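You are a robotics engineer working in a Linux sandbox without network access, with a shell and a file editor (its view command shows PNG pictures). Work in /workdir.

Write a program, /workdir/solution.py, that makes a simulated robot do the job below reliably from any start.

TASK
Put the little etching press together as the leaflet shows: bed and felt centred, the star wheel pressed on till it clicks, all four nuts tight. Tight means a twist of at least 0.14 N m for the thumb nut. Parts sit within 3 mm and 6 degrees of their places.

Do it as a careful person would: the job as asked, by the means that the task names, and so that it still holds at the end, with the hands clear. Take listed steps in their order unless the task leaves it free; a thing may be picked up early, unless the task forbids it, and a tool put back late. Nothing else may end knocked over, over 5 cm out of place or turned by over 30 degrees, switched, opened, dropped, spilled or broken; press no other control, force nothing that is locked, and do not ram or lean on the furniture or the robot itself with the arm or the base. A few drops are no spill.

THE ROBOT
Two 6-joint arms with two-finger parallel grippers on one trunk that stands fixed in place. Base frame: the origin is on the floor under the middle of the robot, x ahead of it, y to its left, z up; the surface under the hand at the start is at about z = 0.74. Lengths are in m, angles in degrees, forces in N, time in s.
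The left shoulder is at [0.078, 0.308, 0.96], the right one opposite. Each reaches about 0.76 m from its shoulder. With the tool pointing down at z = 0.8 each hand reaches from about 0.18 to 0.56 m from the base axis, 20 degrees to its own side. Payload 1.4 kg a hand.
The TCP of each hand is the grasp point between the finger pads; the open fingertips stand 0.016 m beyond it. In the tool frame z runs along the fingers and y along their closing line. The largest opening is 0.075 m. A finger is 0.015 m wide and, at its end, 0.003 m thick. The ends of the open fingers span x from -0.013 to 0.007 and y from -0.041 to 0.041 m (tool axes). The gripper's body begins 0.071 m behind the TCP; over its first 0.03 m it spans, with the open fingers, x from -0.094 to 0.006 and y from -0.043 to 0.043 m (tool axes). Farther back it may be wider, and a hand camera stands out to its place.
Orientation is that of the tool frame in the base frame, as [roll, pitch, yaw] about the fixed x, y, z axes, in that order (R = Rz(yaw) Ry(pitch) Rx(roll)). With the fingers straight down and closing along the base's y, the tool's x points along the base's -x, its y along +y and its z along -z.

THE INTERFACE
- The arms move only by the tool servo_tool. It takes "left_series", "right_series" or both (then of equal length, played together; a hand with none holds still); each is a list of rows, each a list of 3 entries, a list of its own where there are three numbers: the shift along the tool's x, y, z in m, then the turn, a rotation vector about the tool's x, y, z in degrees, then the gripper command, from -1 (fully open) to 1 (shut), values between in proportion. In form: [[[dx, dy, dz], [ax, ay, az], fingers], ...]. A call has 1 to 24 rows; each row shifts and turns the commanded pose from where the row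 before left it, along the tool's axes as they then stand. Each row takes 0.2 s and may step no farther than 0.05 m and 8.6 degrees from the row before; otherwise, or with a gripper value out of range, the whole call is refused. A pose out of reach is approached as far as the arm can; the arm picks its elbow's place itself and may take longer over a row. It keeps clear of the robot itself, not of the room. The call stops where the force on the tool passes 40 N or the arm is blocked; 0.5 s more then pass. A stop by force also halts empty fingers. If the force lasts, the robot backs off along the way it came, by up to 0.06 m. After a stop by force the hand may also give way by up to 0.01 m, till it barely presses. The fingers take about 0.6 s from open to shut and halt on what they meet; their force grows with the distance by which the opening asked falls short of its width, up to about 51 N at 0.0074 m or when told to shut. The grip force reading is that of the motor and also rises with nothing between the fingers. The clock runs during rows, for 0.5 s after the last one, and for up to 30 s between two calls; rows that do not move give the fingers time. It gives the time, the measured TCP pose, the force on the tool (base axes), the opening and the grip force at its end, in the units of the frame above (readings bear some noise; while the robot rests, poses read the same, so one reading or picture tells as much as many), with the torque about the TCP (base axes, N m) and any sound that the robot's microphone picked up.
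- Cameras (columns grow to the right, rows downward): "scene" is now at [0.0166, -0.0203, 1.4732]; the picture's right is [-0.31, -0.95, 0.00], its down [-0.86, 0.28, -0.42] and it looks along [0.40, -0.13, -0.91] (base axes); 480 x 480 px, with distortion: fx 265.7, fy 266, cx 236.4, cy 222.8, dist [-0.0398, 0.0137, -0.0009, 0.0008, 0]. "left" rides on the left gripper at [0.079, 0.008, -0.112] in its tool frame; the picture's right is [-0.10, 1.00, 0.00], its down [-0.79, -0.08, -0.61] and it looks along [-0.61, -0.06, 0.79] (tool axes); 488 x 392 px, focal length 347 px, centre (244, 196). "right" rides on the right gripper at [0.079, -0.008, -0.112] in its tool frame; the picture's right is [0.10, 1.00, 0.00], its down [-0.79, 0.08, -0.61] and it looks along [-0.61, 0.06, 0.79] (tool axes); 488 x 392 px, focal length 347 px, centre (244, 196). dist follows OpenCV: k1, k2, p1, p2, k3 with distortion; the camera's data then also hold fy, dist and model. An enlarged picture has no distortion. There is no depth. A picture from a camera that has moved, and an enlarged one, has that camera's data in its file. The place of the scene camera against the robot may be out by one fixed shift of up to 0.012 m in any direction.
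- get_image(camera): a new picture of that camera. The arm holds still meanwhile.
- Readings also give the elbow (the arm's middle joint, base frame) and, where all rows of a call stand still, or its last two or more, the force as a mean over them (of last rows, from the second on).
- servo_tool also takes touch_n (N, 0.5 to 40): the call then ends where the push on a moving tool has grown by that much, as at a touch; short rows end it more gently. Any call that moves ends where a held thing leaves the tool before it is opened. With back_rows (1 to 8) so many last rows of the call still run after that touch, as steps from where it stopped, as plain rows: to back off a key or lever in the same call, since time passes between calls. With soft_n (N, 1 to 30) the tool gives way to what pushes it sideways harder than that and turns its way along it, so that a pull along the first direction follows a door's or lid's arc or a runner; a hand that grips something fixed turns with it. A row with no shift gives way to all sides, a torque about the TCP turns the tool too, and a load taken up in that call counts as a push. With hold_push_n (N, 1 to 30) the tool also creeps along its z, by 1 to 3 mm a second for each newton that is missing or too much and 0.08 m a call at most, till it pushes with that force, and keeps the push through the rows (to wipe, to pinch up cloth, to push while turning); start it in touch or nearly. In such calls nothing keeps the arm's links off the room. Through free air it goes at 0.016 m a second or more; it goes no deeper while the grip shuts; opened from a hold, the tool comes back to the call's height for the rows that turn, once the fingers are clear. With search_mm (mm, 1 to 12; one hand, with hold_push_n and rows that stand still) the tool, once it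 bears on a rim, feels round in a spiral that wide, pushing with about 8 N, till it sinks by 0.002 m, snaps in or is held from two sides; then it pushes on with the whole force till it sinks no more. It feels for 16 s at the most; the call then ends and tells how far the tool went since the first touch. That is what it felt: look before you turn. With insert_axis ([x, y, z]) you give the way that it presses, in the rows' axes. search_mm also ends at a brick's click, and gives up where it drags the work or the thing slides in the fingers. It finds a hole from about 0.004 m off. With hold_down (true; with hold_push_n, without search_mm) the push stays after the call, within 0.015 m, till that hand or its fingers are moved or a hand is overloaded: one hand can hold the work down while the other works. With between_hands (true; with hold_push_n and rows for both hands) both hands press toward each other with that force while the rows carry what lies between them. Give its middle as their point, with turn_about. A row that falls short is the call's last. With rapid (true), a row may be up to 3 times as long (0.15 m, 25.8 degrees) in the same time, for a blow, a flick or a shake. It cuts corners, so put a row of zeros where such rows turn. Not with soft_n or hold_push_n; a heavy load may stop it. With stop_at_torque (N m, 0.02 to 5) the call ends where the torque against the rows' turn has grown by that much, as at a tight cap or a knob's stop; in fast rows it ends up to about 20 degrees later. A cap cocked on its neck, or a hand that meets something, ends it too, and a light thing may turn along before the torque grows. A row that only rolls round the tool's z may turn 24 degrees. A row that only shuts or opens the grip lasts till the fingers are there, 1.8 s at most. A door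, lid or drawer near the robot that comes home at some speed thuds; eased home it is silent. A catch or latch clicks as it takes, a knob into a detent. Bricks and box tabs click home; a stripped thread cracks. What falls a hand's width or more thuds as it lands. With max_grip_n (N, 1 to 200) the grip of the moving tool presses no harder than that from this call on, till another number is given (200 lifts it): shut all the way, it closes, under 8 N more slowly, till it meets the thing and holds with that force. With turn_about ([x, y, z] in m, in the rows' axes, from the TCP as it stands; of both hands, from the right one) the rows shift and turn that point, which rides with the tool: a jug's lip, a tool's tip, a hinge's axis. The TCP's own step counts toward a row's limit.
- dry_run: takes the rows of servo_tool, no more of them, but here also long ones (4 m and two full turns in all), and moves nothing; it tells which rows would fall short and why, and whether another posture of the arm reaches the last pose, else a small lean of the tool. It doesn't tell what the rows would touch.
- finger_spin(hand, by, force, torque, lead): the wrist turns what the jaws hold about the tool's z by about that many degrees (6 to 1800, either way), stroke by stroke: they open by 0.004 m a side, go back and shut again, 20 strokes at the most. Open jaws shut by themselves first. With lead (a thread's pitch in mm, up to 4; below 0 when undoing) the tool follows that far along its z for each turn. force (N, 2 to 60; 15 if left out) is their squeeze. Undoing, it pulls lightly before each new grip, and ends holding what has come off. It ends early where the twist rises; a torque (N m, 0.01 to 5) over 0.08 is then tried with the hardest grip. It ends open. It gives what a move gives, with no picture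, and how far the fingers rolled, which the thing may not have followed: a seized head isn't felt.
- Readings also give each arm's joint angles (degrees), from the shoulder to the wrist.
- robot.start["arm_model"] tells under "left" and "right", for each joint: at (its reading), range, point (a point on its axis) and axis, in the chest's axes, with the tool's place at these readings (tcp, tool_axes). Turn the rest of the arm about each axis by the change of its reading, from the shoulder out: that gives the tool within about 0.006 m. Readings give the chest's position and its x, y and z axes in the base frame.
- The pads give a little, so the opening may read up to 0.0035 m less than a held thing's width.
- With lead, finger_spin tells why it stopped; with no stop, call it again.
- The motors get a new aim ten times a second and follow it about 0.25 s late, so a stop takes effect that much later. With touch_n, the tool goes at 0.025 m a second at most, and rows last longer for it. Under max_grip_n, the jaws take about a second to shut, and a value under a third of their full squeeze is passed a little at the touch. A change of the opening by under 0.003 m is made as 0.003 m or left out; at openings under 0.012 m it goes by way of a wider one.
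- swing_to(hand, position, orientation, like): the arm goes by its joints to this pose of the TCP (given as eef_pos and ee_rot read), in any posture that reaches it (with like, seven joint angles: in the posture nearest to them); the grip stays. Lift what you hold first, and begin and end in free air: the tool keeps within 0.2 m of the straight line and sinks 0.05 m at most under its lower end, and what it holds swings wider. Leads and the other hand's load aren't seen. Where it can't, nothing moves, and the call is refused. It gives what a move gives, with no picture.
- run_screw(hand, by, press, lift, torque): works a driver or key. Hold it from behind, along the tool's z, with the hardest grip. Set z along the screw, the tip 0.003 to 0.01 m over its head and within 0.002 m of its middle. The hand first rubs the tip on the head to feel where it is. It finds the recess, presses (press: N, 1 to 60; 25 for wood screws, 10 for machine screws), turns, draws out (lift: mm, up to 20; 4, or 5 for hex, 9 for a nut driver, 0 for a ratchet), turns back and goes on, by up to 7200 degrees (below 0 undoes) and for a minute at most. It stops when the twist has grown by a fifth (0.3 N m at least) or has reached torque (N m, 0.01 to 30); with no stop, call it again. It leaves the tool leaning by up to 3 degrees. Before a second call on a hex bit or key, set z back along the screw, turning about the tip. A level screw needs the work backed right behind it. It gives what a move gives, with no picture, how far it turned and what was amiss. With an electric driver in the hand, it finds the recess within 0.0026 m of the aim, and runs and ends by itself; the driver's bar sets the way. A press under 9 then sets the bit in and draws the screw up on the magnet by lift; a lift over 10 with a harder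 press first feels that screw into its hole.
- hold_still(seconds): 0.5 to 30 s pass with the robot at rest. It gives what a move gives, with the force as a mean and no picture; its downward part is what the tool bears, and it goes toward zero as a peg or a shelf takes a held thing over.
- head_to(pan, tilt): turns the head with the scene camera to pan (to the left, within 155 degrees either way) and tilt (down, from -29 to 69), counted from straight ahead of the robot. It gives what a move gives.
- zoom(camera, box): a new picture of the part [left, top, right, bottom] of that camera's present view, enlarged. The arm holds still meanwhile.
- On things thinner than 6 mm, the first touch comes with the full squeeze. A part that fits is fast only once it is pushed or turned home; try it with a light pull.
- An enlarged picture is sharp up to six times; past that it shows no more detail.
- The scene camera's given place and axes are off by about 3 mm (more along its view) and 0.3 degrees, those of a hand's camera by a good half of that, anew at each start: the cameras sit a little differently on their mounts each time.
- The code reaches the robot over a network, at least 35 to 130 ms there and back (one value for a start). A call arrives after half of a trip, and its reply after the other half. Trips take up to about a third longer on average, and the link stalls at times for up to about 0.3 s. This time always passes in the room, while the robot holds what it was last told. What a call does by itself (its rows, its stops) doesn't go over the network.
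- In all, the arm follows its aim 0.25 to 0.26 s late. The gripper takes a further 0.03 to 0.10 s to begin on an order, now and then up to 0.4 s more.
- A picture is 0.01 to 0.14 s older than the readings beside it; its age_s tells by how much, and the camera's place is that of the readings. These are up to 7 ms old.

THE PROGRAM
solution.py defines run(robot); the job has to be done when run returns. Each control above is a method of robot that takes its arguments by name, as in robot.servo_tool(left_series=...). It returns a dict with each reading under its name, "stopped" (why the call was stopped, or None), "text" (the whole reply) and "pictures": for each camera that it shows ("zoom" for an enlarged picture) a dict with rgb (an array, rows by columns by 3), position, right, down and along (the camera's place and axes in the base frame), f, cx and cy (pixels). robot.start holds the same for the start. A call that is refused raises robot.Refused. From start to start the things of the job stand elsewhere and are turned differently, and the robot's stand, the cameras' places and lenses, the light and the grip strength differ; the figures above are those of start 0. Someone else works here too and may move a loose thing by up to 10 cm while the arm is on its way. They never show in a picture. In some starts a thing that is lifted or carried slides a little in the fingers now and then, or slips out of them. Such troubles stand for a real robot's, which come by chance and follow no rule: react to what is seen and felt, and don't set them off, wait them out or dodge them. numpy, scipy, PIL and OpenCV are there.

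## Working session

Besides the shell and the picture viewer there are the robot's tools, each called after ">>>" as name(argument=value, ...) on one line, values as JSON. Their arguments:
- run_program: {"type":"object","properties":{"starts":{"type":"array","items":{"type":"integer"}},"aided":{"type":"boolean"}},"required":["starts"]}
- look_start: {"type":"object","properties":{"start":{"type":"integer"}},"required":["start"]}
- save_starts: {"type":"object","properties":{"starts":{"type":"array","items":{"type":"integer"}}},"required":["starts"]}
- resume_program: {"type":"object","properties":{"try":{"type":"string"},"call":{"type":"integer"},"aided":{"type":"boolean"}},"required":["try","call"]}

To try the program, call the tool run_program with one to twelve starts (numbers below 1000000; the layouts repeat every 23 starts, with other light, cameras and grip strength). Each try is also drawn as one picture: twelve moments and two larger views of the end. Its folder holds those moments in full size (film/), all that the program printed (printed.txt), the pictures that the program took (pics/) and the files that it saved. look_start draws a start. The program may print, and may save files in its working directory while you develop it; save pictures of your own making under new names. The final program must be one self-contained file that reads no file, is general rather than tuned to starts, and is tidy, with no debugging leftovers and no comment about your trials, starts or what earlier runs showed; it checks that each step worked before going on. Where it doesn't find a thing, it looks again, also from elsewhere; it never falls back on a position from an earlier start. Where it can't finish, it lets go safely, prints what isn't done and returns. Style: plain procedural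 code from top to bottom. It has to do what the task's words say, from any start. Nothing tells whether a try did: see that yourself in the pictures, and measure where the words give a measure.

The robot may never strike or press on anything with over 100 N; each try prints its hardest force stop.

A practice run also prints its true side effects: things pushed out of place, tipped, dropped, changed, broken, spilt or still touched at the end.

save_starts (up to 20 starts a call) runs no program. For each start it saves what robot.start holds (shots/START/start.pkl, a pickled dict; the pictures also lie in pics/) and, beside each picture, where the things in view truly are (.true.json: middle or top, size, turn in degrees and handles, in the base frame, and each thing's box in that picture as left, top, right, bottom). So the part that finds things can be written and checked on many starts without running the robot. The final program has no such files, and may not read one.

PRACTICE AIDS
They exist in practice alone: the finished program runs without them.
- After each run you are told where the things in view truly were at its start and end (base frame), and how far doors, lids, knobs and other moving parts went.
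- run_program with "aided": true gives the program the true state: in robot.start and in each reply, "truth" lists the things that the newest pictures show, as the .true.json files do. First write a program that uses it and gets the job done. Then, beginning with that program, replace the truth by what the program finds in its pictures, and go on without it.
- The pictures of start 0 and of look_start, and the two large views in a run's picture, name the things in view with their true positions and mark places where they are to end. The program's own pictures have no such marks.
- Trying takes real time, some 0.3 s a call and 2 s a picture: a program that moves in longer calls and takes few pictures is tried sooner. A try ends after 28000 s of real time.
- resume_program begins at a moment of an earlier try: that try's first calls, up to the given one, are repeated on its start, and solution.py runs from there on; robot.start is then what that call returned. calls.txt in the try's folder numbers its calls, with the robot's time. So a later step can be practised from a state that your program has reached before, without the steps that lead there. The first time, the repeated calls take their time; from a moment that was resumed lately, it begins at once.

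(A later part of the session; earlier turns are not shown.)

```bash
cd /workdir; cat src/10* src/20* src/30*
```

```text
"""Put the little etching press together.

Every part has a model made of convex pieces. The models' edges are fitted to the pictures, and one Kalman
filter keeps the poses of all parts together with the errors of both arms and of all cameras. Grasps and paths
are planned against the same models. Lengths are in mm and angles in degrees, except in the calls to the robot.
"""
import functools
import itertools

import cv2
import numpy as np
from scipy.sparse.csgraph import shortest_path
from scipy.spatial import ConvexHull
from scipy.spatial.transform import Rotation

cv2.setNumThreads(1)
RAD = np.pi / 180
X, Y, Z = np.eye(3)


class Record:
    """Just some named values."""

    def __init__(self, **values):
        self.__dict__.update(values)


class Trouble(Exception):
    """A step did not work out."""


# ---------------------------------------------------------------- poses

def norm(v):
    return np.linalg.norm(v, axis=-1)


def unit(v):
    v = np.asarray(v, float)
    return v / np.maximum(norm(v), 1e-12)[..., None]


def shift(v):
    """The pose (or poses) of a pure translation."""
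    v = np.asarray(v, float)
    T = np.zeros(v.shape[:-1] + (4, 4)) + np.eye(4)
    T[..., :3, 3] = v
    return T


def turn(axis, angle=1.0):
    """The pose (or poses) of a pure rotation by the rotation vector axis * angle."""
    v = np.asarray(angle, float)[..., None] * np.asarray(axis, float)
    T = shift(np.zeros(v.shape))
    T[..., :3, :3] = Rotation.from_rotvec(v.reshape(-1, 3), degrees=True).as_matrix().reshape(v.shape + (3,))
    return T


def frame(origin, x, y, z):
    T = shift(origin + 0 * x + 0 * y + 0 * z)
    T[..., :3, 0], T[..., :3, 1], T[..., :3, 2] = x, y, z
    return T


def inverse(T):
    back = np.zeros(T.shape) + np.eye(4)
    back[..., :3, :3] = np.swapaxes(T[..., :3, :3], -1, -2)
    back[..., :3, 3:] = -back[..., :3, :3] @ T[..., :3, 3:]
    return back


def apply(T, points):
    """Points (n by 3) carried by a pose, or by each of many poses."""
    return points @ np.swapaxes(T[..., :3, :3], -1, -2) + T[..., None, :3, 3]


def spot(T, point=(0, 0, 0)):
    """Where a point given in a frame lies."""
    return T[..., :3, :3] @ np.asarray(point, float) + T[..., :3, 3]


def nudge(T, step):
    """A pose shifted by step[:3] and turned about its own origin by step[3:], both in the outer axes."""
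    moved = turn(step[..., 3:]) @ T
    moved[..., :3, 3] = T[..., :3, 3] + step[..., :3]
    return moved


def between(A, B):
    """The step that nudges pose A to pose B."""
    rotation = Rotation.from_matrix(B[..., :3, :3] @ np.swapaxes(A[..., :3, :3], -1, -2))
    return np.concatenate([B[..., :3, 3] - A[..., :3, 3], rotation.as_rotvec(degrees=True)], axis=-1)


def angle_between(a, b):
    return np.arccos(np.clip((unit(a) * unit(b)).sum(-1), -1, 1)) / RAD


def swing(a, b):
    """The shortest rotation vector that takes direction a to direction b."""
    return unit(np.cross(a + [1e-5, 2e-5, 3e-5], b)) * angle_between(a, b)[..., None]


def across(d):
    """Two unit vectors at right angles to d."""
    a = unit(np.cross(d, Z if abs(d[2]) < 0.9 else X))
    return a, np.cross(d, a)


# ---------------------------------------------------------------- shapes

def prism(outline, low, high, axis=2):
    order = ([2, 0, 1], [0, 2, 1], [0, 1, 2])[axis]
    A, B = (np.array([[a, b, c] for a, b in outline], float)[:, order] for c in (low, high))
    return loft(A, B)


def loft(A, B):
    """The convex piece between two polygons with matching corners."""
    A, B = np.asarray(A, float), np.asarray(B, float)
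    lines = [(P[i - 1], P[i]) for P in (A, B) for i in range(len(P))] + list(zip(A, B))
    return dict(lines=lines, ribs=lines, corners=np.r_[A, B])


def box(x0, x1, y0, y1, z0, z1):
    return prism([(x0, y0), (x1, y0), (x1, y1), (x0, y1)], z0, z1)


def circle(centre, axis, radius, count):
    """Points round a circle, and its tangents there."""
    a, b = across(axis)
    t = np.arange(count)[:, None] * 2 * np.pi / count
    return centre + radius * (a * np.cos(t) + b * np.sin(t)), b * np.cos(t) - a * np.sin(t)


def rod(a, b, radius):
    a, b = np.array(a, float), np.array(b, float)
    axis, count = unit(b - a), 6 if radius < 5 else 12
    A, B = (circle(end, axis, radius, count)[0] for end in (a, b))
    return dict(rods=[(a, b, radius)], rings=[(a, axis, radius), (b, axis, radius)], corners=np.r_[A, B],
                ribs=list(zip(A, B))[::2 if radius < 8 else 1])


def ring(centre, axis, radius):
    """The rim of a hole."""
    return dict(rings=[(np.array(centre, float), axis, radius)])


def ball(centre, radius):
    centre = np.array(centre, float)
    return dict(balls=[(centre, radius)], corners=np.concatenate([circle(centre, d, radius, 8)[0] for d in (X, Y, Z)]))


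def along(a, b, step):
    count = max(1, round(norm(b - a) / step))
    return a + (b - a) * ((np.arange(count) + 0.5) / count)[:, None]


def make_shape(pieces, step=1.0):
    """Gather what is needed to draw a shape's edges (sampled every step) and to measure distances to it."""
    def gather(key):
        return [item for piece in pieces for item in piece.get(key, [])]

    edges = [(along(a, b, step), unit(b - a)) for a, b in gather('lines')]
    edges += [circle(c, d, r, max(10, round(2 * np.pi * r / step))) for c, d, r in gather('rings')]
    hulls = [ConvexHull(piece['corners']).equations for piece in pieces if 'corners' in piece]
    hulls = [planes[np.unique(planes.round(4) + 0, axis=0, return_index=True)[1]] for planes in hulls]
    corners = np.unique(np.array(gather('corners')).round(3), axis=0)
    probes = np.concatenate([corners] + [along(a, b, 5) for a, b in gather('ribs')])
    return Record(points=np.concatenate([p for p, _ in edges]), step=step,
                  tangents=np.concatenate([d + 0 * p for p, d in edges]), rods=gather('rods'), balls=gather('balls'),
                  hulls=hulls, planes=np.concatenate(hulls), starts=np.cumsum([0] + [len(h) for h in hulls[:-1]]),
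                  solids=[piece['corners'] for piece in pieces if 'corners' in piece], corners=corners,
                  probes=probes, low=corners.min(0), high=corners.max(0), radius=norm(corners).max())


def outline(shape, eye):
    """Points and tangents of all edges of a shape, with the contours of its round pieces as seen from eye."""
    points, tangents = [shape.points], [shape.tangents]
    for a, b, radius in shape.rods:
        axis = unit(b - a)
        to_eye = eye - a - axis * ((eye - a) @ axis)
        k, out = min(radius / max(norm(to_eye), 1e-6), 0.99), unit(to_eye)
        for side in (1, -1):
            offset = radius * (out * k + side * np.cross(axis, out) * np.sqrt(1 - k * k))
            points.append(along(a, b, shape.step) + offset)
            tangents.append(axis + 0 * points[-1])
    for centre, radius in shape.balls:
        p, t = circle(centre, unit(eye - centre), radius, round(2 * np.pi * radius / shape.step))
        points.append(p)
        tangents.append(t)
    return np.concatenate(points), np.concatenate(tangents)


def hidden(shape, points, eye, slack=0.12):
    """Whether the shape, shrunk by slack, lies between eye and each point."""
    planes = shape.planes
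    at_eye = planes[:, :3] @ eye + planes[:, 3] + slack
    fall = at_eye - (points @ planes[:, :3].T + planes[:, 3] + slack)
    cut = at_eye / np.where(np.abs(fall) < 1e-9, 1e-9, fall)
    entering = fall > -1e-9
    enter = np.maximum.reduceat(np.where(entering, cut, 0), shape.starts, axis=1)
    leave = np.minimum.reduceat(np.where(entering, 1, cut), shape.starts, axis=1)
    return (np.maximum(enter, 0) < np.minimum(leave, 1)).any(1)


def gap(shape, points, most=30.0):
    """The distance of points from a shape (below 0 inside it), up to most."""
    result = np.full(points.shape[:-1], most)
    near = ((points > shape.low - most) & (points < shape.high + most)).all(-1)
    if near.any():
        close = points[near].T
        result[near] = np.min([(h[:, :3] @ close + h[:, 3:]).max(0) for h in shape.hulls], axis=0).clip(max=most)
    return result


# ---------------------------------------------------------------- the parts

TABLE = 740.0
BOARD = 9.0
SLEEPER = 8.0
FEET = 4.0
ROD_TOP = 151.0
SIGNS = (1, -1)
ROLLERS = ('guide', 'top', 'drive')
LAYERS = ('bed', 'felt')
RODS = [(28 * sx, 38 * sy) for sx in SIGNS for sy in SIGNS]


def base_pieces():
    """Origin under the middle of the plate, which stands on feet; the red mark is on the side of -y."""
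    pieces = [box(-104.5, 104.5, -50.2, 50.2, 0, 12), box(-30, 30, -52, -50.2, 2.5, 10.5)]
    pieces += [dict(corners=box(-98, 98, -46, 46, -FEET, 0)['corners'])]
    pieces += [rod([x, y, 12], [x, y, ROD_TOP - 0.5], 2.73) for x, y in RODS]
    for x, y in itertools.product((78, -78), (35, -35)):
        pieces.append(box(x - 8.5, x + 8.5, y - 4.9, y + 4.9, 12, 58.5))
        for s in SIGNS:
            prong = [(x + s * 3.5, 58.5), (x + s * 8.5, 58.5), (x + s * 8.5, 68), (x + s * 5.5, 68), (x + s * 3.5, 65)]
            pieces.append(prism(prong, y - 4.9, y + 4.9, axis=1))
    return pieces


def cheek_pieces():
    pieces = [box(-6.5, 6.5, -8, 8, 0, 35)]
    for s in SIGNS:
        column = [(s * 6.5, 0), (s * 39, 0), (s * 39, 112), (s * 8.5, 112), (s * 6.5, 109)]
        pieces += [prism(column, -8, 8, axis=1), ring([s * 28, 0, 112], Z, 3.4), ring([s * 28, 0, 0], Z, 3.4)]
    return pieces


def roller_pieces(*lengths):
    return [rod([0, a, 0], [0, b, 0], radius) for a, b, radius in lengths]


def wheel_pieces():
    """Origin at the mouth of the hub's hole."""
    pieces = [rod([0, 0, 0], [0, 0, 32], 11)]
    for d in (X, Y, -X, -Y):
        pieces += [rod(10.7 * d + 16 * Z, 41 * d + 16 * Z, 3), ball(46 * d + 16 * Z, 6)]
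    return pieces


def block_pieces():
    return [box(-6, 6, -8, 8, -14, 14), box(-10, 10, 8.7, 11.5, -4, 14), box(-10, 10, -11.5, -8.7, -4, 14)]


def bridge_pieces():
    return [box(-39, 39, -8, 8, -5, 5)] + [ring([x, 0, z], Z, 3.4) for x in (28, -28) for z in (5, -5)]


def nut_pieces():
    """A twelve-sided head over a round collar."""
    corners = [(12 * np.cos(a), 12 * np.sin(a)) for a in np.arange(12) * 30 * RAD]
    head = prism(corners, -3, 7)
    head.update(lines=head['lines'][:24], rods=[(-3 * Z, 7 * Z, 11.85)])
    return [head, rod(-7 * Z, -3 * Z, 7), ring([0, 0, 7], Z, 3.1), ring([0, 0, -7], Z, 3.1)]


SHAPES = dict(
    base=make_shape(base_pieces(), 2),
    cheek=make_shape(cheek_pieces(), 1.5),
    guide=make_shape(roller_pieces((-29, 29, 7), (-41, -29, 3), (29, 41, 3))),
    drive=make_shape(roller_pieces((-29, 29, 15), (-58, -29, 6), (29, 47, 6), (-70, -58, 4))),
    wheel=make_shape(wheel_pieces()),
    bed=make_shape([box(-100, 100, -28, 28, -5, 5)], 1.5),
    felt=make_shape([box(-70, 70, -27, 27, -2.5, 2.5)], 1.5),
    top=make_shape(roller_pieces((-29, 29, 15), (-47, -29, 6), (29, 47, 6))),
    block=make_shape(block_pieces(), 0.7),
    bridge=make_shape(bridge_pieces()),
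    nut=make_shape(nut_pieces(), 0.7))

SWEPT_WHEEL = make_shape([rod([0, 0, 0], [0, 0, 32], 11), rod([0, 0, 10], [0, 0, 22], 53)], 20)
PLATE = [box(-105, 105, -52, 52, -3, 70), box(-42, 42, -52, 52, 0, 156)]
FOOTPRINTS = [make_shape(PLATE, 50), make_shape(PLATE + [box(-22, 22, -82, -52, 1, 105), box(-53, 53, -90, -52, 12, 95)], 50)]

# The places of the parts in the frame of the base.
SEATS = dict(
    cheek=[shift([0, y, 12]) for y in (38, -38)],
    guide=[shift([x, 0, 62]) for x in (78, -78)],
    drive=[shift([0, 0, 54])],
    wheel=[shift([0, -57, 54]) @ turn(X, 90)],
    bed=[shift([0, 0, 74])],
    felt=[shift([0, 0, 81.5])],
    top=[shift([0, 0, 99])],
    block=[shift([0, y, 119]) for y in (38, -38)],
    bridge=[shift([0, y, 138]) for y in (38, -38)],
    nut=[shift([x, y, 150]) for x, y in RODS])

# Height of a finger along the tool's z, its extent in x there and its thickness.
FINGER = [(16, -5, 7, 3), (6, -14, 7.4, 5.5), (-12, -27, 8, 10.5), (-30, -42, 9, 17), (-44, -60, 9.5, 22),
          (-55, -94, 10, 30), (-68, -94, 10, 30)]
# The corners of the gripper that come nearest to the ground as it leans.
BULGES = [(-94, 48, -55), (19, 50, -68), (107, 26, -115)]
WIDEST = 75.0
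PINCH = np.array([-2, 0, 8.])


@functools.cache
def gripper_shape(opening, with_camera=True):
    """The gripper in the tool's frame, for an opening in whole mm."""
    pieces = [box(-94, 19, -50, 50, -88, -68), box(-88, -68, -15, 15, -109, -88),
              rod([-44, 0, -88], [-44, 0, -200], 31)]
    if with_camera:
        pieces += [box(-13, 80, -14, 14, -128, -108), box(72, 107, -26, 26, -141, -115)]
    for s in SIGNS:
        inner = s * opening / 2
        slices = [[(x0, inner, z), (x1, inner, z), (x1, inner + s * t, z), (x0, inner + s * t, z)]
                  for z, x0, x1, t in FINGER]
        pieces += [loft(a, b) for a, b in zip(slices, slices[1:])]
    return make_shape(pieces, 20)


# ---------------------------------------------------------------- the arms' geometry

SHOULDER = np.array([60, 300, 960.])
UPPER_ARM, FOREARM, WRIST, HAND = 264, np.array([-60, 0, 245.]), 74, np.array([44, 0, 166.2])
STRAIGHT = np.arctan2(-FOREARM[0], FOREARM[2]) / RAD
LOWEST = np.array([-100, -88, STRAIGHT, -88, -88, -118])
HIGHEST = np.array([100, 118, 170, 88, 88, 118])
JOINT_AXES = np.array([Z, Y, Y, Y, X, Z])

# The torque (N m) of each joint's motor for each degree by which the joint trails its aim.
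STIFFNESS = np.array([4.5, 5, 5, 0.18, 0.18, 0.18])


def links(arm, u):
    """The frames of the six joints and of the tool for joint angles u."""
    offsets = [SHOULDER * [1, arm.side, 1], 20 * X, UPPER_ARM * Z, FOREARM, WRIST * Z, 0 * Z]
    T, frames = np.eye(4), []
    for j, offset in enumerate(offsets):
        T = T @ shift(offset) @ turn(JOINT_AXES[j], u[..., j])
        frames.append(T)
    return frames + [T @ shift(HAND)]


def forward(arm, u):
    return links(arm, u)[-1]


def solve(arm, T):
    """The joint angles for tool poses; the elbow's angle falls below STRAIGHT where the pose is too far."""
    w = spot(T, -HAND) - SHOULDER * [1, arm.side, 1]
    heading = np.arctan2(w[..., 1], w[..., 0]) / RAD
    M = turn(Z, -heading) @ T
    pitch = np.arctan2(M[..., 0, 2], M[..., 2, 2])
    out = np.hypot(w[..., 0], w[..., 1]) - 20 - WRIST * np.sin(pitch)
    up = w[..., 2] - WRIST * np.cos(pitch)
    forearm = norm(FOREARM)
    cosine = (out ** 2 + up ** 2 - UPPER_ARM ** 2 - forearm ** 2) / (2 * UPPER_ARM * forearm)
    bend = np.arccos(np.clip(cosine, -1, 1))
    shoulder = (np.arctan2(out, up) - np.arctan2(forearm * np.sin(bend), UPPER_ARM + forearm * np.cos(bend))) / RAD
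    elbow = STRAIGHT + bend / RAD - 100 * np.maximum(cosine - 1, 0)
    return np.stack([heading, shoulder, elbow, (pitch / RAD - shoulder - elbow + 180) % 360 - 180,
                     np.arcsin(np.clip(-M[..., 1, 2], -1, 1)) / RAD, np.arctan2(M[..., 1, 0], M[..., 1, 1]) / RAD], -1)


def gravity_load(arm, u):
    """Roughly the torque (N m) that the arm's own weight puts on each joint."""
    frames = links(arm, u)
    at = [spot(T) for T in frames]
    weights = [(1, 12, (at[1] + at[2]) / 2), (2, 9, (at[2] + at[3]) / 2), (3, 4.5, spot(frames[3], [-40, 0, 52])),
               (4, 4, at[4]), (5, 6.5, spot(frames[6], [-44, 0, -90]))]
    torques = [sum((np.cross(centre - at[j], -weight * Z) * (frames[j][..., :3, :3] @ JOINT_AXES[j])).sum(-1)
                   for link, weight, centre in weights if link >= j) for j in range(6)]
    return np.stack(torques, -1) / 1000


LIMBS = [(1, make_shape([rod([0, 0, -60], [0, 0, UPPER_ARM + 30], 48)], 50)),
         (2, make_shape([rod([-50, 0, -20], FOREARM + 30 * Z, 48)], 50)),
         (3, make_shape([rod([-25, 0, -30], [-25, 0, WRIST + 25], 52)], 50))]


def limbs(arm, u):
    """The shapes of the upper arm, forearm and wrist, with their poses."""
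    frames = links(arm, u)
    return [(shape, frames[j]) for j, shape in LIMBS]
```

```bash
cd /workdir; cat src/40* src/50*
```

```text
# ---------------------------------------------------------------- what is known, and how well

world = Record(robot=None, cov=np.zeros((0, 0)), bodies=[], parts=[], fixtures=[], boards=[], arms=[], scene=None,
               base=None, table=None, racks=[], bumps=[], phantoms=[], hauls=0, clicked=False,
               dice=np.random.default_rng(0))

USUAL_LOAD = np.array([0, 9, 5, 0.4, 0, 0])
PLAY = np.array([0.17, 0.06, 0.04, 0.05, 0.1, 0.08])
WANDER = np.array([0.05, 0.07, 0.07, 0.1, 0.1, 0.1])


def claim(sigmas):
    """Add unknowns with these standard deviations to the filter and return their indices."""
    count = len(world.cov)
    world.cov = np.pad(world.cov, (0, len(sigmas)))
    world.cov[count:, count:] = np.diag(np.square(sigmas))
    return slice(count, count + len(sigmas))


def six(mm, degrees):
    """Standard deviations of a pose; each argument is one number, or a pair for level and upright."""
    return np.concatenate([np.broadcast_to(v, 2)[[0, 0, 1]] for v in (mm, degrees)]).astype(float)


def add_body(T, sigmas, on=None, **more):
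    """A rigid body with pose T in the frame of what it is on: an arm, another body or (None) the room."""
    body = Record(T=T, on=on, slot=claim(sigmas), **more)
    world.bodies.append(body)
    return body


def is_arm(thing):
    return hasattr(thing, 'side')


def error_terms(arm, u, play):
    """A joint is off by a constant, by its sag, by its play and by a wandering rest: the four factors."""
    return np.stack([1 + 0 * u, gravity_load(arm, u) - USUAL_LOAD, play + 0 * u, 1 + 0 * u], axis=-2)


def joint_error(arm, u, play=0):
    return (error_terms(arm, u, play) * arm.error).sum(-2)


def true_joints(arm):
    return arm.read + joint_error(arm, arm.read, arm.play)


def where(thing):
    """The pose of a body, or of an arm's tool, in the room."""
    if thing is None:
        return np.eye(4)
    return thing.tool if is_arm(thing) else where(thing.on) @ thing.T


def both(R):
    return np.kron(np.eye(2), R[:3, :3])


def lever(offset):
    """How a point at an offset shifts and turns with a nudge."""
    L = np.eye(6)
    L[:3, 3:] = np.cross(np.eye(3), offset).T * RAD
    return L


def sway(thing, point):
    """How a point riding on a thing shifts and turns with each unknown of the filter."""
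    J = np.zeros((6, len(world.cov)))
    if thing is None:
        return J
    if is_arm(thing):
        frames = links(thing, true_joints(thing))
        axes = [T[:3, :3] @ axis for T, axis in zip(frames, JOINT_AXES)]
        screws = np.array([np.r_[np.cross(a, point - spot(T)) * RAD, a] for T, a in zip(frames, axes)]).T
        J[:, thing.slot] = np.hstack([screws * term for term in error_terms(thing, thing.read, thing.play)])
        return J
    J[:, thing.slot] = lever(point - spot(where(thing))) @ both(where(thing.on))
    return J + sway(thing.on, point)


def absorb(H, information, pull):
    """Kalman update with a measurement of H @ unknowns, given by its information matrix and vector."""
    cross = world.cov @ H.T
    gain = cross @ np.linalg.inv(np.eye(len(H)) + information @ H @ cross)
    change = gain @ pull
    world.cov = world.cov - gain @ information @ cross.T
    world.cov = (world.cov + world.cov.T) / 2
    for body in world.bodies:
        body.T = nudge(body.T, change[body.slot])
    for arm in world.arms:
        arm.error += change[arm.slot].reshape(4, 6)
        arm.tool = forward(arm, true_joints(arm))


def spread(body, sigmas):
    """The covariance of a body's pose if it shifts, and turns about its middle or the fingers, by sigmas."""
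    pivot = PINCH if is_arm(body.on) else spot(body.T, (body.shape.low + body.shape.high) / 2)
    L = lever(spot(body.T) - pivot) * sigmas
    return L @ L.T


def assume(body, T, sigmas):
    """Take it as measured that a body has the pose T on what it is on."""
    information = np.linalg.inv(spread(body, sigmas))
    absorb(np.eye(len(world.cov))[body.slot], information, information @ between(body.T, T))


def loosen(body, sigmas):
    """Allow for the body having moved."""
    world.cov[body.slot, body.slot] += spread(body, sigmas)


def unsettle(arm):
    """Allow for the joints having given way, unread, to a new load."""
    rest = slice(arm.slot.stop - 6, arm.slot.stop)
    world.cov[rest, rest] += np.diag(WANDER ** 2)


def attach(body, holder):
    """From now on the body rides on holder."""
    T = where(body)
    F = both(where(holder)).T @ (sway(body, spot(T)) - sway(holder, spot(T)))
    rows = F @ world.cov
    rows[:, body.slot] = rows @ F.T
    world.cov[body.slot, :], world.cov[:, body.slot] = rows, rows.T
    body.T, body.on = inverse(where(holder)) @ T, holder


def restart(body, T, sigmas, holder=None):
    """Forget where a body was, and begin anew from a pose in the room."""
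    world.cov[body.slot, :] = world.cov[:, body.slot] = 0
    body.T, body.on = inverse(where(holder)) @ T, holder
    loosen(body, sigmas)


def note_joints(arm, u):
    """Follow the arm to new joint readings."""
    change = u - arm.read
    play = np.clip(arm.play + change / PLAY, -1, 1)
    keep = np.exp(-np.abs(change).max() / 25)
    rest = slice(arm.slot.stop - 6, arm.slot.stop)
    world.cov[rest, :] *= keep
    world.cov[:, rest] *= keep
    world.cov[rest, rest] += np.diag((1 - keep ** 2) * WANDER ** 2 + (0.15 * PLAY * (play - arm.play)) ** 2)
    arm.error[3] *= keep
    arm.read, arm.play = u, play
    arm.tool = forward(arm, true_joints(arm))


def tool_reading(reply, arm):
    T = shift(np.array(reply[arm.name + '_eef_pos']) * 1000)
    T[:3, :3] = Rotation.from_euler('xyz', reply[arm.name + '_ee_rot'], degrees=True).as_matrix()
    return T


def camera_reading(picture):
    U, _, V = np.linalg.svd(np.c_[picture['right'], picture['down'], picture['along']])
    return frame(np.array(picture['position']) * 1000, *(U @ V).T)


def add_camera(name, picture, T, sigmas, on=None):
    height, width = picture['rgb'].shape[:2]
    return add_body(T, sigmas, on, name=name, given=T, size=np.array([width, height]), f=picture['f'],
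                    centre=np.array([picture['cx'], picture['cy']]), barrel=picture.get('dist', [0, 0])[:2])


def wake(robot):
    """Set up the arms and cameras from the first readings."""
    world.robot = robot
    pictures = robot.start['pictures']
    world.scene = add_camera('scene', pictures['scene'], camera_reading(pictures['scene']), six(7, 0.4))
    for name, side in (('left', 1), ('right', -1)):
        sigmas = np.r_[2, 2.5, 2, 3, 1.5, 2.5, 0, 0.25, 0.25, 0.3, 0.3, 0.3, 0.04 + 0 * PLAY, WANDER]
        arm = Record(name=name, side=side, slot=claim(sigmas), error=np.zeros((4, 6)), play=np.zeros(6), load=None,
                     opening=robot.start[name + '_opening'] * 1000, fingers=-1.0, force=np.zeros(3), barred=[])
        arm.error[2] = -PLAY
        arm.aim = tool_reading(robot.start, arm)
        arm.read = solve(arm, arm.aim)
        arm.tool = arm.aim
        arm.camera = add_camera(name, pictures[name], inverse(arm.aim) @ camera_reading(pictures[name]),
                                six(1.5, 0.25), arm)
        world.arms.append(arm)


# ---------------------------------------------------------------- fitting models to pictures

NOTHING = Record(score=0.0, amount=0.0, surprise=0.0)
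ROLLER_PLAY = np.array([0.4, 1, 0.5, 0.3, 0.3, 0.35])


def pixels(view, points):
    """Where points given in the camera's frame lie in a view."""
    return points[..., :2] / np.maximum(points[..., 2:], 1) * view.f + view.centre


def make_view(camera, rgb, f, centre):
    return Record(camera=camera, rgb=rgb, f=f, centre=np.array(centre), size=np.array(rgb.shape[1::-1]),
                  smooth=cv2.GaussianBlur(rgb.astype(np.float32), (0, 0), 0.8))


def zoom(camera, low, high, most=6):
    """An enlarged view of at least this box of the camera's picture."""
    share = np.clip(((high - low) / camera.size).max(), 1 / most, 1)
    half = camera.size * share / 2
    middle = np.clip((low + high) / 2, half, camera.size - half)
    box_ = np.r_[middle - half, middle + half].clip(0, np.tile(camera.size, 2))
    picture = world.robot.zoom(camera=camera.name, box=box_.tolist())['pictures']['zoom']
    if camera.on is not None:
        note_joints(camera.on, solve(camera.on, camera_reading(picture) @ inverse(camera.given)))
    return make_view(camera, picture['rgb'], picture['f'], (picture['cx'], picture['cy']))


def plain_pixels(camera, points):
    """Where points of the room lie in a camera's own picture, with the lens's distortion."""
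    seen = apply(inverse(where(camera)), points)
    flat = (seen[:, :2] / np.maximum(seen[:, 2:], 1)).clip(-1.2, 1.2)
    r2 = (flat ** 2).sum(1, keepdims=True)
    return flat * (1 + camera.barrel[0] * r2 + camera.barrel[1] * r2 ** 2) * camera.f + camera.centre


def zoom_on(camera, points, margin=8.0):
    """An enlarged view of points of the room, with a margin in mm around them."""
    uv = plain_pixels(camera, points)
    pad = margin * camera.f / norm(points - spot(where(camera))).min()
    return zoom(camera, (uv.min(0) - pad).clip(0, camera.size), (uv.max(0) + pad).clip(0, camera.size),
                6 if camera.on is None else 4)


def screens(part, view):
    """All that may hide a part from a camera: shapes, their poses and how much to shrink them by."""
    things = [(board.shape, where(board), 2.5) for board in world.boards]
    things += [(body.shape, where(body), 0.12) for body in world.parts if body is not part and body.found]
    things += [(gripper_shape(round(arm.opening), arm is not view.camera.on), arm.tool, -0.6) for arm in world.arms]
    return things + [(limb, T, 0) for arm in world.arms for limb, T in limbs(arm, true_joints(arm))]


def in_sight(points, eye, things):
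    """Which points of the room none of the things hides from eye."""
    clear = np.ones(len(points), bool)
    if not len(points):
        return clear
    middle = points.mean(0)
    spread, way = norm(points - middle).max(), unit(middle - eye)
    for shape, T, slack in things:
        centre = spot(T, (shape.low + shape.high) / 2) - eye
        off = norm(centre - way * np.clip(centre @ way, 0, norm(middle - eye)))
        if off < spread + norm(shape.high - shape.low) / 2 and clear.any():
            back = inverse(T)
            clear[clear] = ~hidden(shape, apply(back, points[clear]), spot(back, eye), slack)
    return clear


def edge_samples(shape, T, view, C, things):
    """The visible edge points of a shape at T from a camera at C, with their pixels, normals and weights."""
    eye = spot(inverse(T), spot(C))
    points, tangents = outline(shape, eye)
    M = inverse(C) @ T
    seen = apply(M, points)
    uv = pixels(view, seen)
    keep = np.flatnonzero((seen[:, 2] > 20) & ((uv > 3) & (uv < view.size - 4)).all(1))
    keep = keep[~hidden(shape, points[keep], eye)]
    keep = keep[in_sight(apply(T, points[keep]), spot(C), things)]
    way = (pixels(view, apply(M, points[keep] + 0.1 * tangents[keep])) - uv[keep]) * 10
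    return Record(points=points[keep], uv=uv[keep], normals=unit(way)[:, ::-1] * [-1, 1],
                  weights=np.minimum(1, norm(way) * shape.step / 3))


def edge_slopes(samples, T, view, C):
    """How far each sample moves along its normal for a nudge of the shape."""
    room = apply(T, samples.points)
    seen = apply(inverse(C), room)
    slope = np.c_[samples.normals, -(samples.normals * seen[:, :2]).sum(1) / seen[:, 2]] * view.f / seen[:, 2:]
    slope = slope @ C[:3, :3].T
    return np.c_[slope, np.cross(room - spot(T), slope) * RAD], pixels(view, seen)


def nearby_edges(view, samples, reach):
    """The four strongest edges of the picture along each sample's normal: their offsets and strengths (0 to 1)."""
    steps = np.arange(-reach - 2, reach + 3, dtype=np.float32)
    profile = 0
    for aside in (-1.5, 0, 1.5):
        start = samples.uv - 0.5 + samples.normals[:, ::-1] * [aside, -aside]
        grid = (start[:, None] + samples.normals[:, None] * steps[:, None]).astype(np.float32)
        profile = profile + cv2.remap(view.smooth, grid, None, cv2.INTER_LINEAR, borderMode=cv2.BORDER_REPLICATE)
    slope = norm(profile[:, 2:] - profile[:, :-2]) / 6
    a, b, c = slope[:, :-2], slope[:, 1:-1], slope[:, 2:]
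    peaks = np.where((b > a) & (b >= c), b, 0)
    offsets = (steps[2:-2] + 0.5 * (a - c) / np.minimum(a - 2 * b + c, -1e-6)) * (peaks > 0)
    best = np.argsort(-peaks, axis=1)[:, :4]
    peaks = np.take_along_axis(peaks, best, 1)
    return np.take_along_axis(offsets, best, 1), peaks ** 2 / (peaks ** 2 + 4.0 ** 2)


def likely_shifts(view, samples, reach, count):
    """The shifts (pixels) within reach at which the samples lie best on edges of their own direction."""
    low = (samples.uv.min(0) - reach - 4).clip(0).astype(int) // 2 * 2
    high = np.minimum(samples.uv.max(0) + reach + 4, view.size).astype(int) // 2 * 2
    small = cv2.resize(view.smooth[low[1]:high[1], low[0]:high[0]], None, fx=0.5, fy=0.5, interpolation=cv2.INTER_AREA)
    gx, gy = cv2.Sobel(small, -1, 1, 0) / 8, cv2.Sobel(small, -1, 0, 1) / 8
    r = int(reach / 2)
    bins = np.round(np.arctan2(samples.normals[:, 1], samples.normals[:, 0]) / np.pi * 8).astype(int) % 8
    cells = np.round((samples.uv - low) / 2 - 0.5).astype(int)
    votes = np.zeros((2 * r + 1, 2 * r + 1), np.float32)
    for b in np.unique(bins):
        c, s = np.cos(b * np.pi / 8), np.sin(b * np.pi / 8)
        head_on, aside = ((gx * c + gy * s) ** 2).sum(2), ((gy * c - gx * s) ** 2).sum(2)
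        match = cv2.GaussianBlur((head_on / (head_on + 4 * aside + 25)).astype(np.float32), (0, 0), 1)
        match = cv2.copyMakeBorder(match, r, r + 2, r, r + 2, cv2.BORDER_CONSTANT, value=0.1)
        for (u, v), weight in zip(cells[bins == b], samples.weights[bins == b]):
            votes += weight * match[v:v + 2 * r + 1, u:u + 2 * r + 1]
    peaks = np.argwhere(votes == cv2.dilate(votes, np.ones((5, 5), np.uint8)))
    return (peaks[np.argsort(-votes[tuple(peaks.T)])[:count], ::-1] - r) * 2.0


def settle(shape, T, step, view, C, things, prior, doubt):
    """Refine the nudge that lays a shape on the picture's edges, from about doubt pixels off."""
    stages = [(20, (8, 6, 4, 3)), (10, (3, 2.5, 2, 1.5)), (5, (1.5, 1, 1, 0.8))]
    for reach, widths in stages[0 if doubt > 3.5 else 1:]:
        samples = edge_samples(shape, nudge(T, step), view, C, things)
        if samples.weights.sum() < 8:
            return NOTHING
        offsets, strengths = nearby_edges(view, samples, reach)
        for width in np.repeat(widths, 2):
            J, uv = edge_slopes(samples, nudge(T, step), view, C)
            misses = offsets - ((uv - samples.uv) * samples.normals).sum(1, keepdims=True)
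            shares = strengths * np.exp(-0.5 * (misses / width) ** 2)
            shares /= shares.sum(1, keepdims=True) + 0.15
            information = J.T @ (J * (shares.sum(1) * samples.weights / width ** 2)[:, None])
            pull = J.T @ ((shares * misses).sum(1) * samples.weights / width ** 2) + information @ step
            step = np.linalg.solve(information + prior, pull)
    amount = samples.weights.sum()
    return Record(score=shares.sum(1) @ samples.weights / amount, amount=amount, step=step, information=information,
                  pull=pull, surprise=np.sqrt(step @ prior @ step), T=nudge(T, step))


def fit(shape, T, cov, view, things, tries=3):
    """The best fit of a shape expected at T with the covariance cov; its score runs from 0 to about 0.85."""
    C = where(view.camera)
    samples = edge_samples(shape, T, view, C, things)
    if samples.weights.sum() < 8:
        return NOTHING
    cov = cov + 1e-4 * np.eye(6)
    prior = np.linalg.inv(cov)
    J = edge_slopes(samples, T, view, C)[0]
    doubt = np.sqrt(np.percentile(((J @ cov) * J).sum(1), 90))
    starts = [np.zeros(6)]
    if doubt > 3.5:
        shifts = likely_shifts(view, samples, min(3 * doubt, 150), tries)
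        starts = [np.linalg.solve(J.T @ J / 100 + prior, J.T @ (samples.normals @ s) / 100) for s in shifts]
    fits = [settle(shape, T, step, view, C, things, prior, doubt) for step in starts]
    return max(fits, key=lambda found: found.score and found.score - 0.002 * found.surprise ** 2)


def relative_sway(thing, camera, point):
    return sway(thing, point) - sway(camera, point)


def fit_error(part, view, rough=0.0):
    """The covariance of what even the best fit of a part gets wrong; it is largest along the line of sight."""
    way = spot(where(part), (part.shape.low + part.shape.high) / 2) - spot(where(view.camera))
    blur = 0.08 + 0.0005 * norm(way)
    cov = np.diag(six(blur + 4 * rough, 0.1 + 25 * blur / part.shape.radius + rough) ** 2)
    cov[:3, :3] += np.outer(way, way) * ((0.006 if view.camera.on else 0.025) + 1.2 * blur / part.shape.radius) ** 2
    return cov


def learn(part, view, found):
    """Update the filter with a fit; say whether the change was small enough to be taken at its word."""
    rough = 0.1 * max(norm(found.step[3:]), norm(found.step[:3]) / 5) * (view.camera.on is not None)
    rough *= rough > 0.2
    damp = np.linalg.inv(np.eye(6) + found.information @ fit_error(part, view, rough))
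    absorb(relative_sway(part, view.camera, spot(where(part))), damp @ found.information, damp @ found.pull)
    return not rough


def try_fit(part, view, extra=np.zeros(6)):
    """Fit a part where it is expected, with extra standard deviations allowed for its pose."""
    T = where(part)
    H = relative_sway(part, view.camera, spot(T))
    R = both(where(part.on))
    cov = H @ world.cov @ H.T + R @ spread(part, extra) @ R.T + fit_error(part, view) / 2
    no_spin = np.eye(6) - np.outer(*2 * [np.r_[0 * Z, T[:3, 1]]]) * (part.kind in ROLLERS)
    return fit(part.shape, T, no_spin @ cov @ no_spin, view, screens(part, view))


def mover(part):
    """What has moved if a part is not where it was: the whole press, if the part is held fast in it."""
    return world.base if part.seated and part.kind == 'cheek' else part


def slack_of(part):
    """How much a part may have moved unnoticed."""
    if part.on is None and part is world.base:
        return six((5, 0.01), (0.01, 4))
    if part.seated and part.kind in ('bridge', 'nut', 'block'):
        return six((0.4, 1.5), 3)
    if part.seated and part.kind in ROLLERS:
        return 1.5 * ROLLER_PLAY
    return six(3, 8) if is_arm(part.on) else six((6, 1.5), (2, 8)) if part.on is None else six(2.5, 4)


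def follow_load(part, view, least):
    """See whether a part in the fingers has turned far about their line; if that fits better than least, take it."""
    cov, things = np.diag(six(2, 3) ** 2), screens(part, view)
    poses = part.on.tool @ shift(PINCH) @ turn(Y, np.arange(-63, 64, 6)) @ shift(-PINCH) @ part.T
    best = max((fit(part.shape, T, cov, view, things, 2) for T in poses), key=lambda found: found.score * (found.amount > 60))
    if best.score > least and best.amount > 60:
        restart(part, best.T, six(2, 3), part.on)


def sight(part, view, least=0.5):
    """Fit a part to a view and, if it is there or has moved just a little, learn from it."""
    found = try_fit(part, view)
    in_other_hand = is_arm(part.on) and part.on is not view.camera.on
    if is_arm(part.on) and not in_other_hand and found.amount > 60 and found.score < least:
        follow_load(part, view, max(0.58, try_fit(part, view, slack_of(part)).score + 0.05))
        found = try_fit(part, view)
    if found.amount > 45 and not in_other_hand and (found.score < 0.74 or found.surprise > 3.5):
        slack = slack_of(mover(part))
        moved = try_fit(part, view, slack)
        better = moved.score > max(least + 0.08, found.score + (0.05 if found.surprise < 3.5 else -0.01))
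        better &= moved.surprise < 3.5 or part.kind in LAYERS or not part.seated
        if better and (part.on is not None or part is world.base or colour_share(part, moved.T, view) > 0.35):
            loosen(mover(part), slack)
            found = moved
    part.last = found
    if found.score < least or found.surprise > (6 if found.amount > 45 else 3) or found.amount < 25:
        return False
    for _ in range(2):
        if found.score < least or learn(part, view, found):
            break
        found = try_fit(part, view)
    return True


def look(camera, parts, points=None, margin=8.0):
    """Take an enlarged picture of some parts (or of the points given) and return those that were seen in it."""
    if points is None:
        points = np.concatenate([apply(where(part), part.shape.corners) for part in parts])
    H = relative_sway(parts[0], camera, points.mean(0))
    view = zoom_on(camera, points, margin + 2 * np.sqrt(np.diag(H @ world.cov @ H.T)[:3].max()))
    world.view = view
    return [part for part in parts if sight(part, view)]
```

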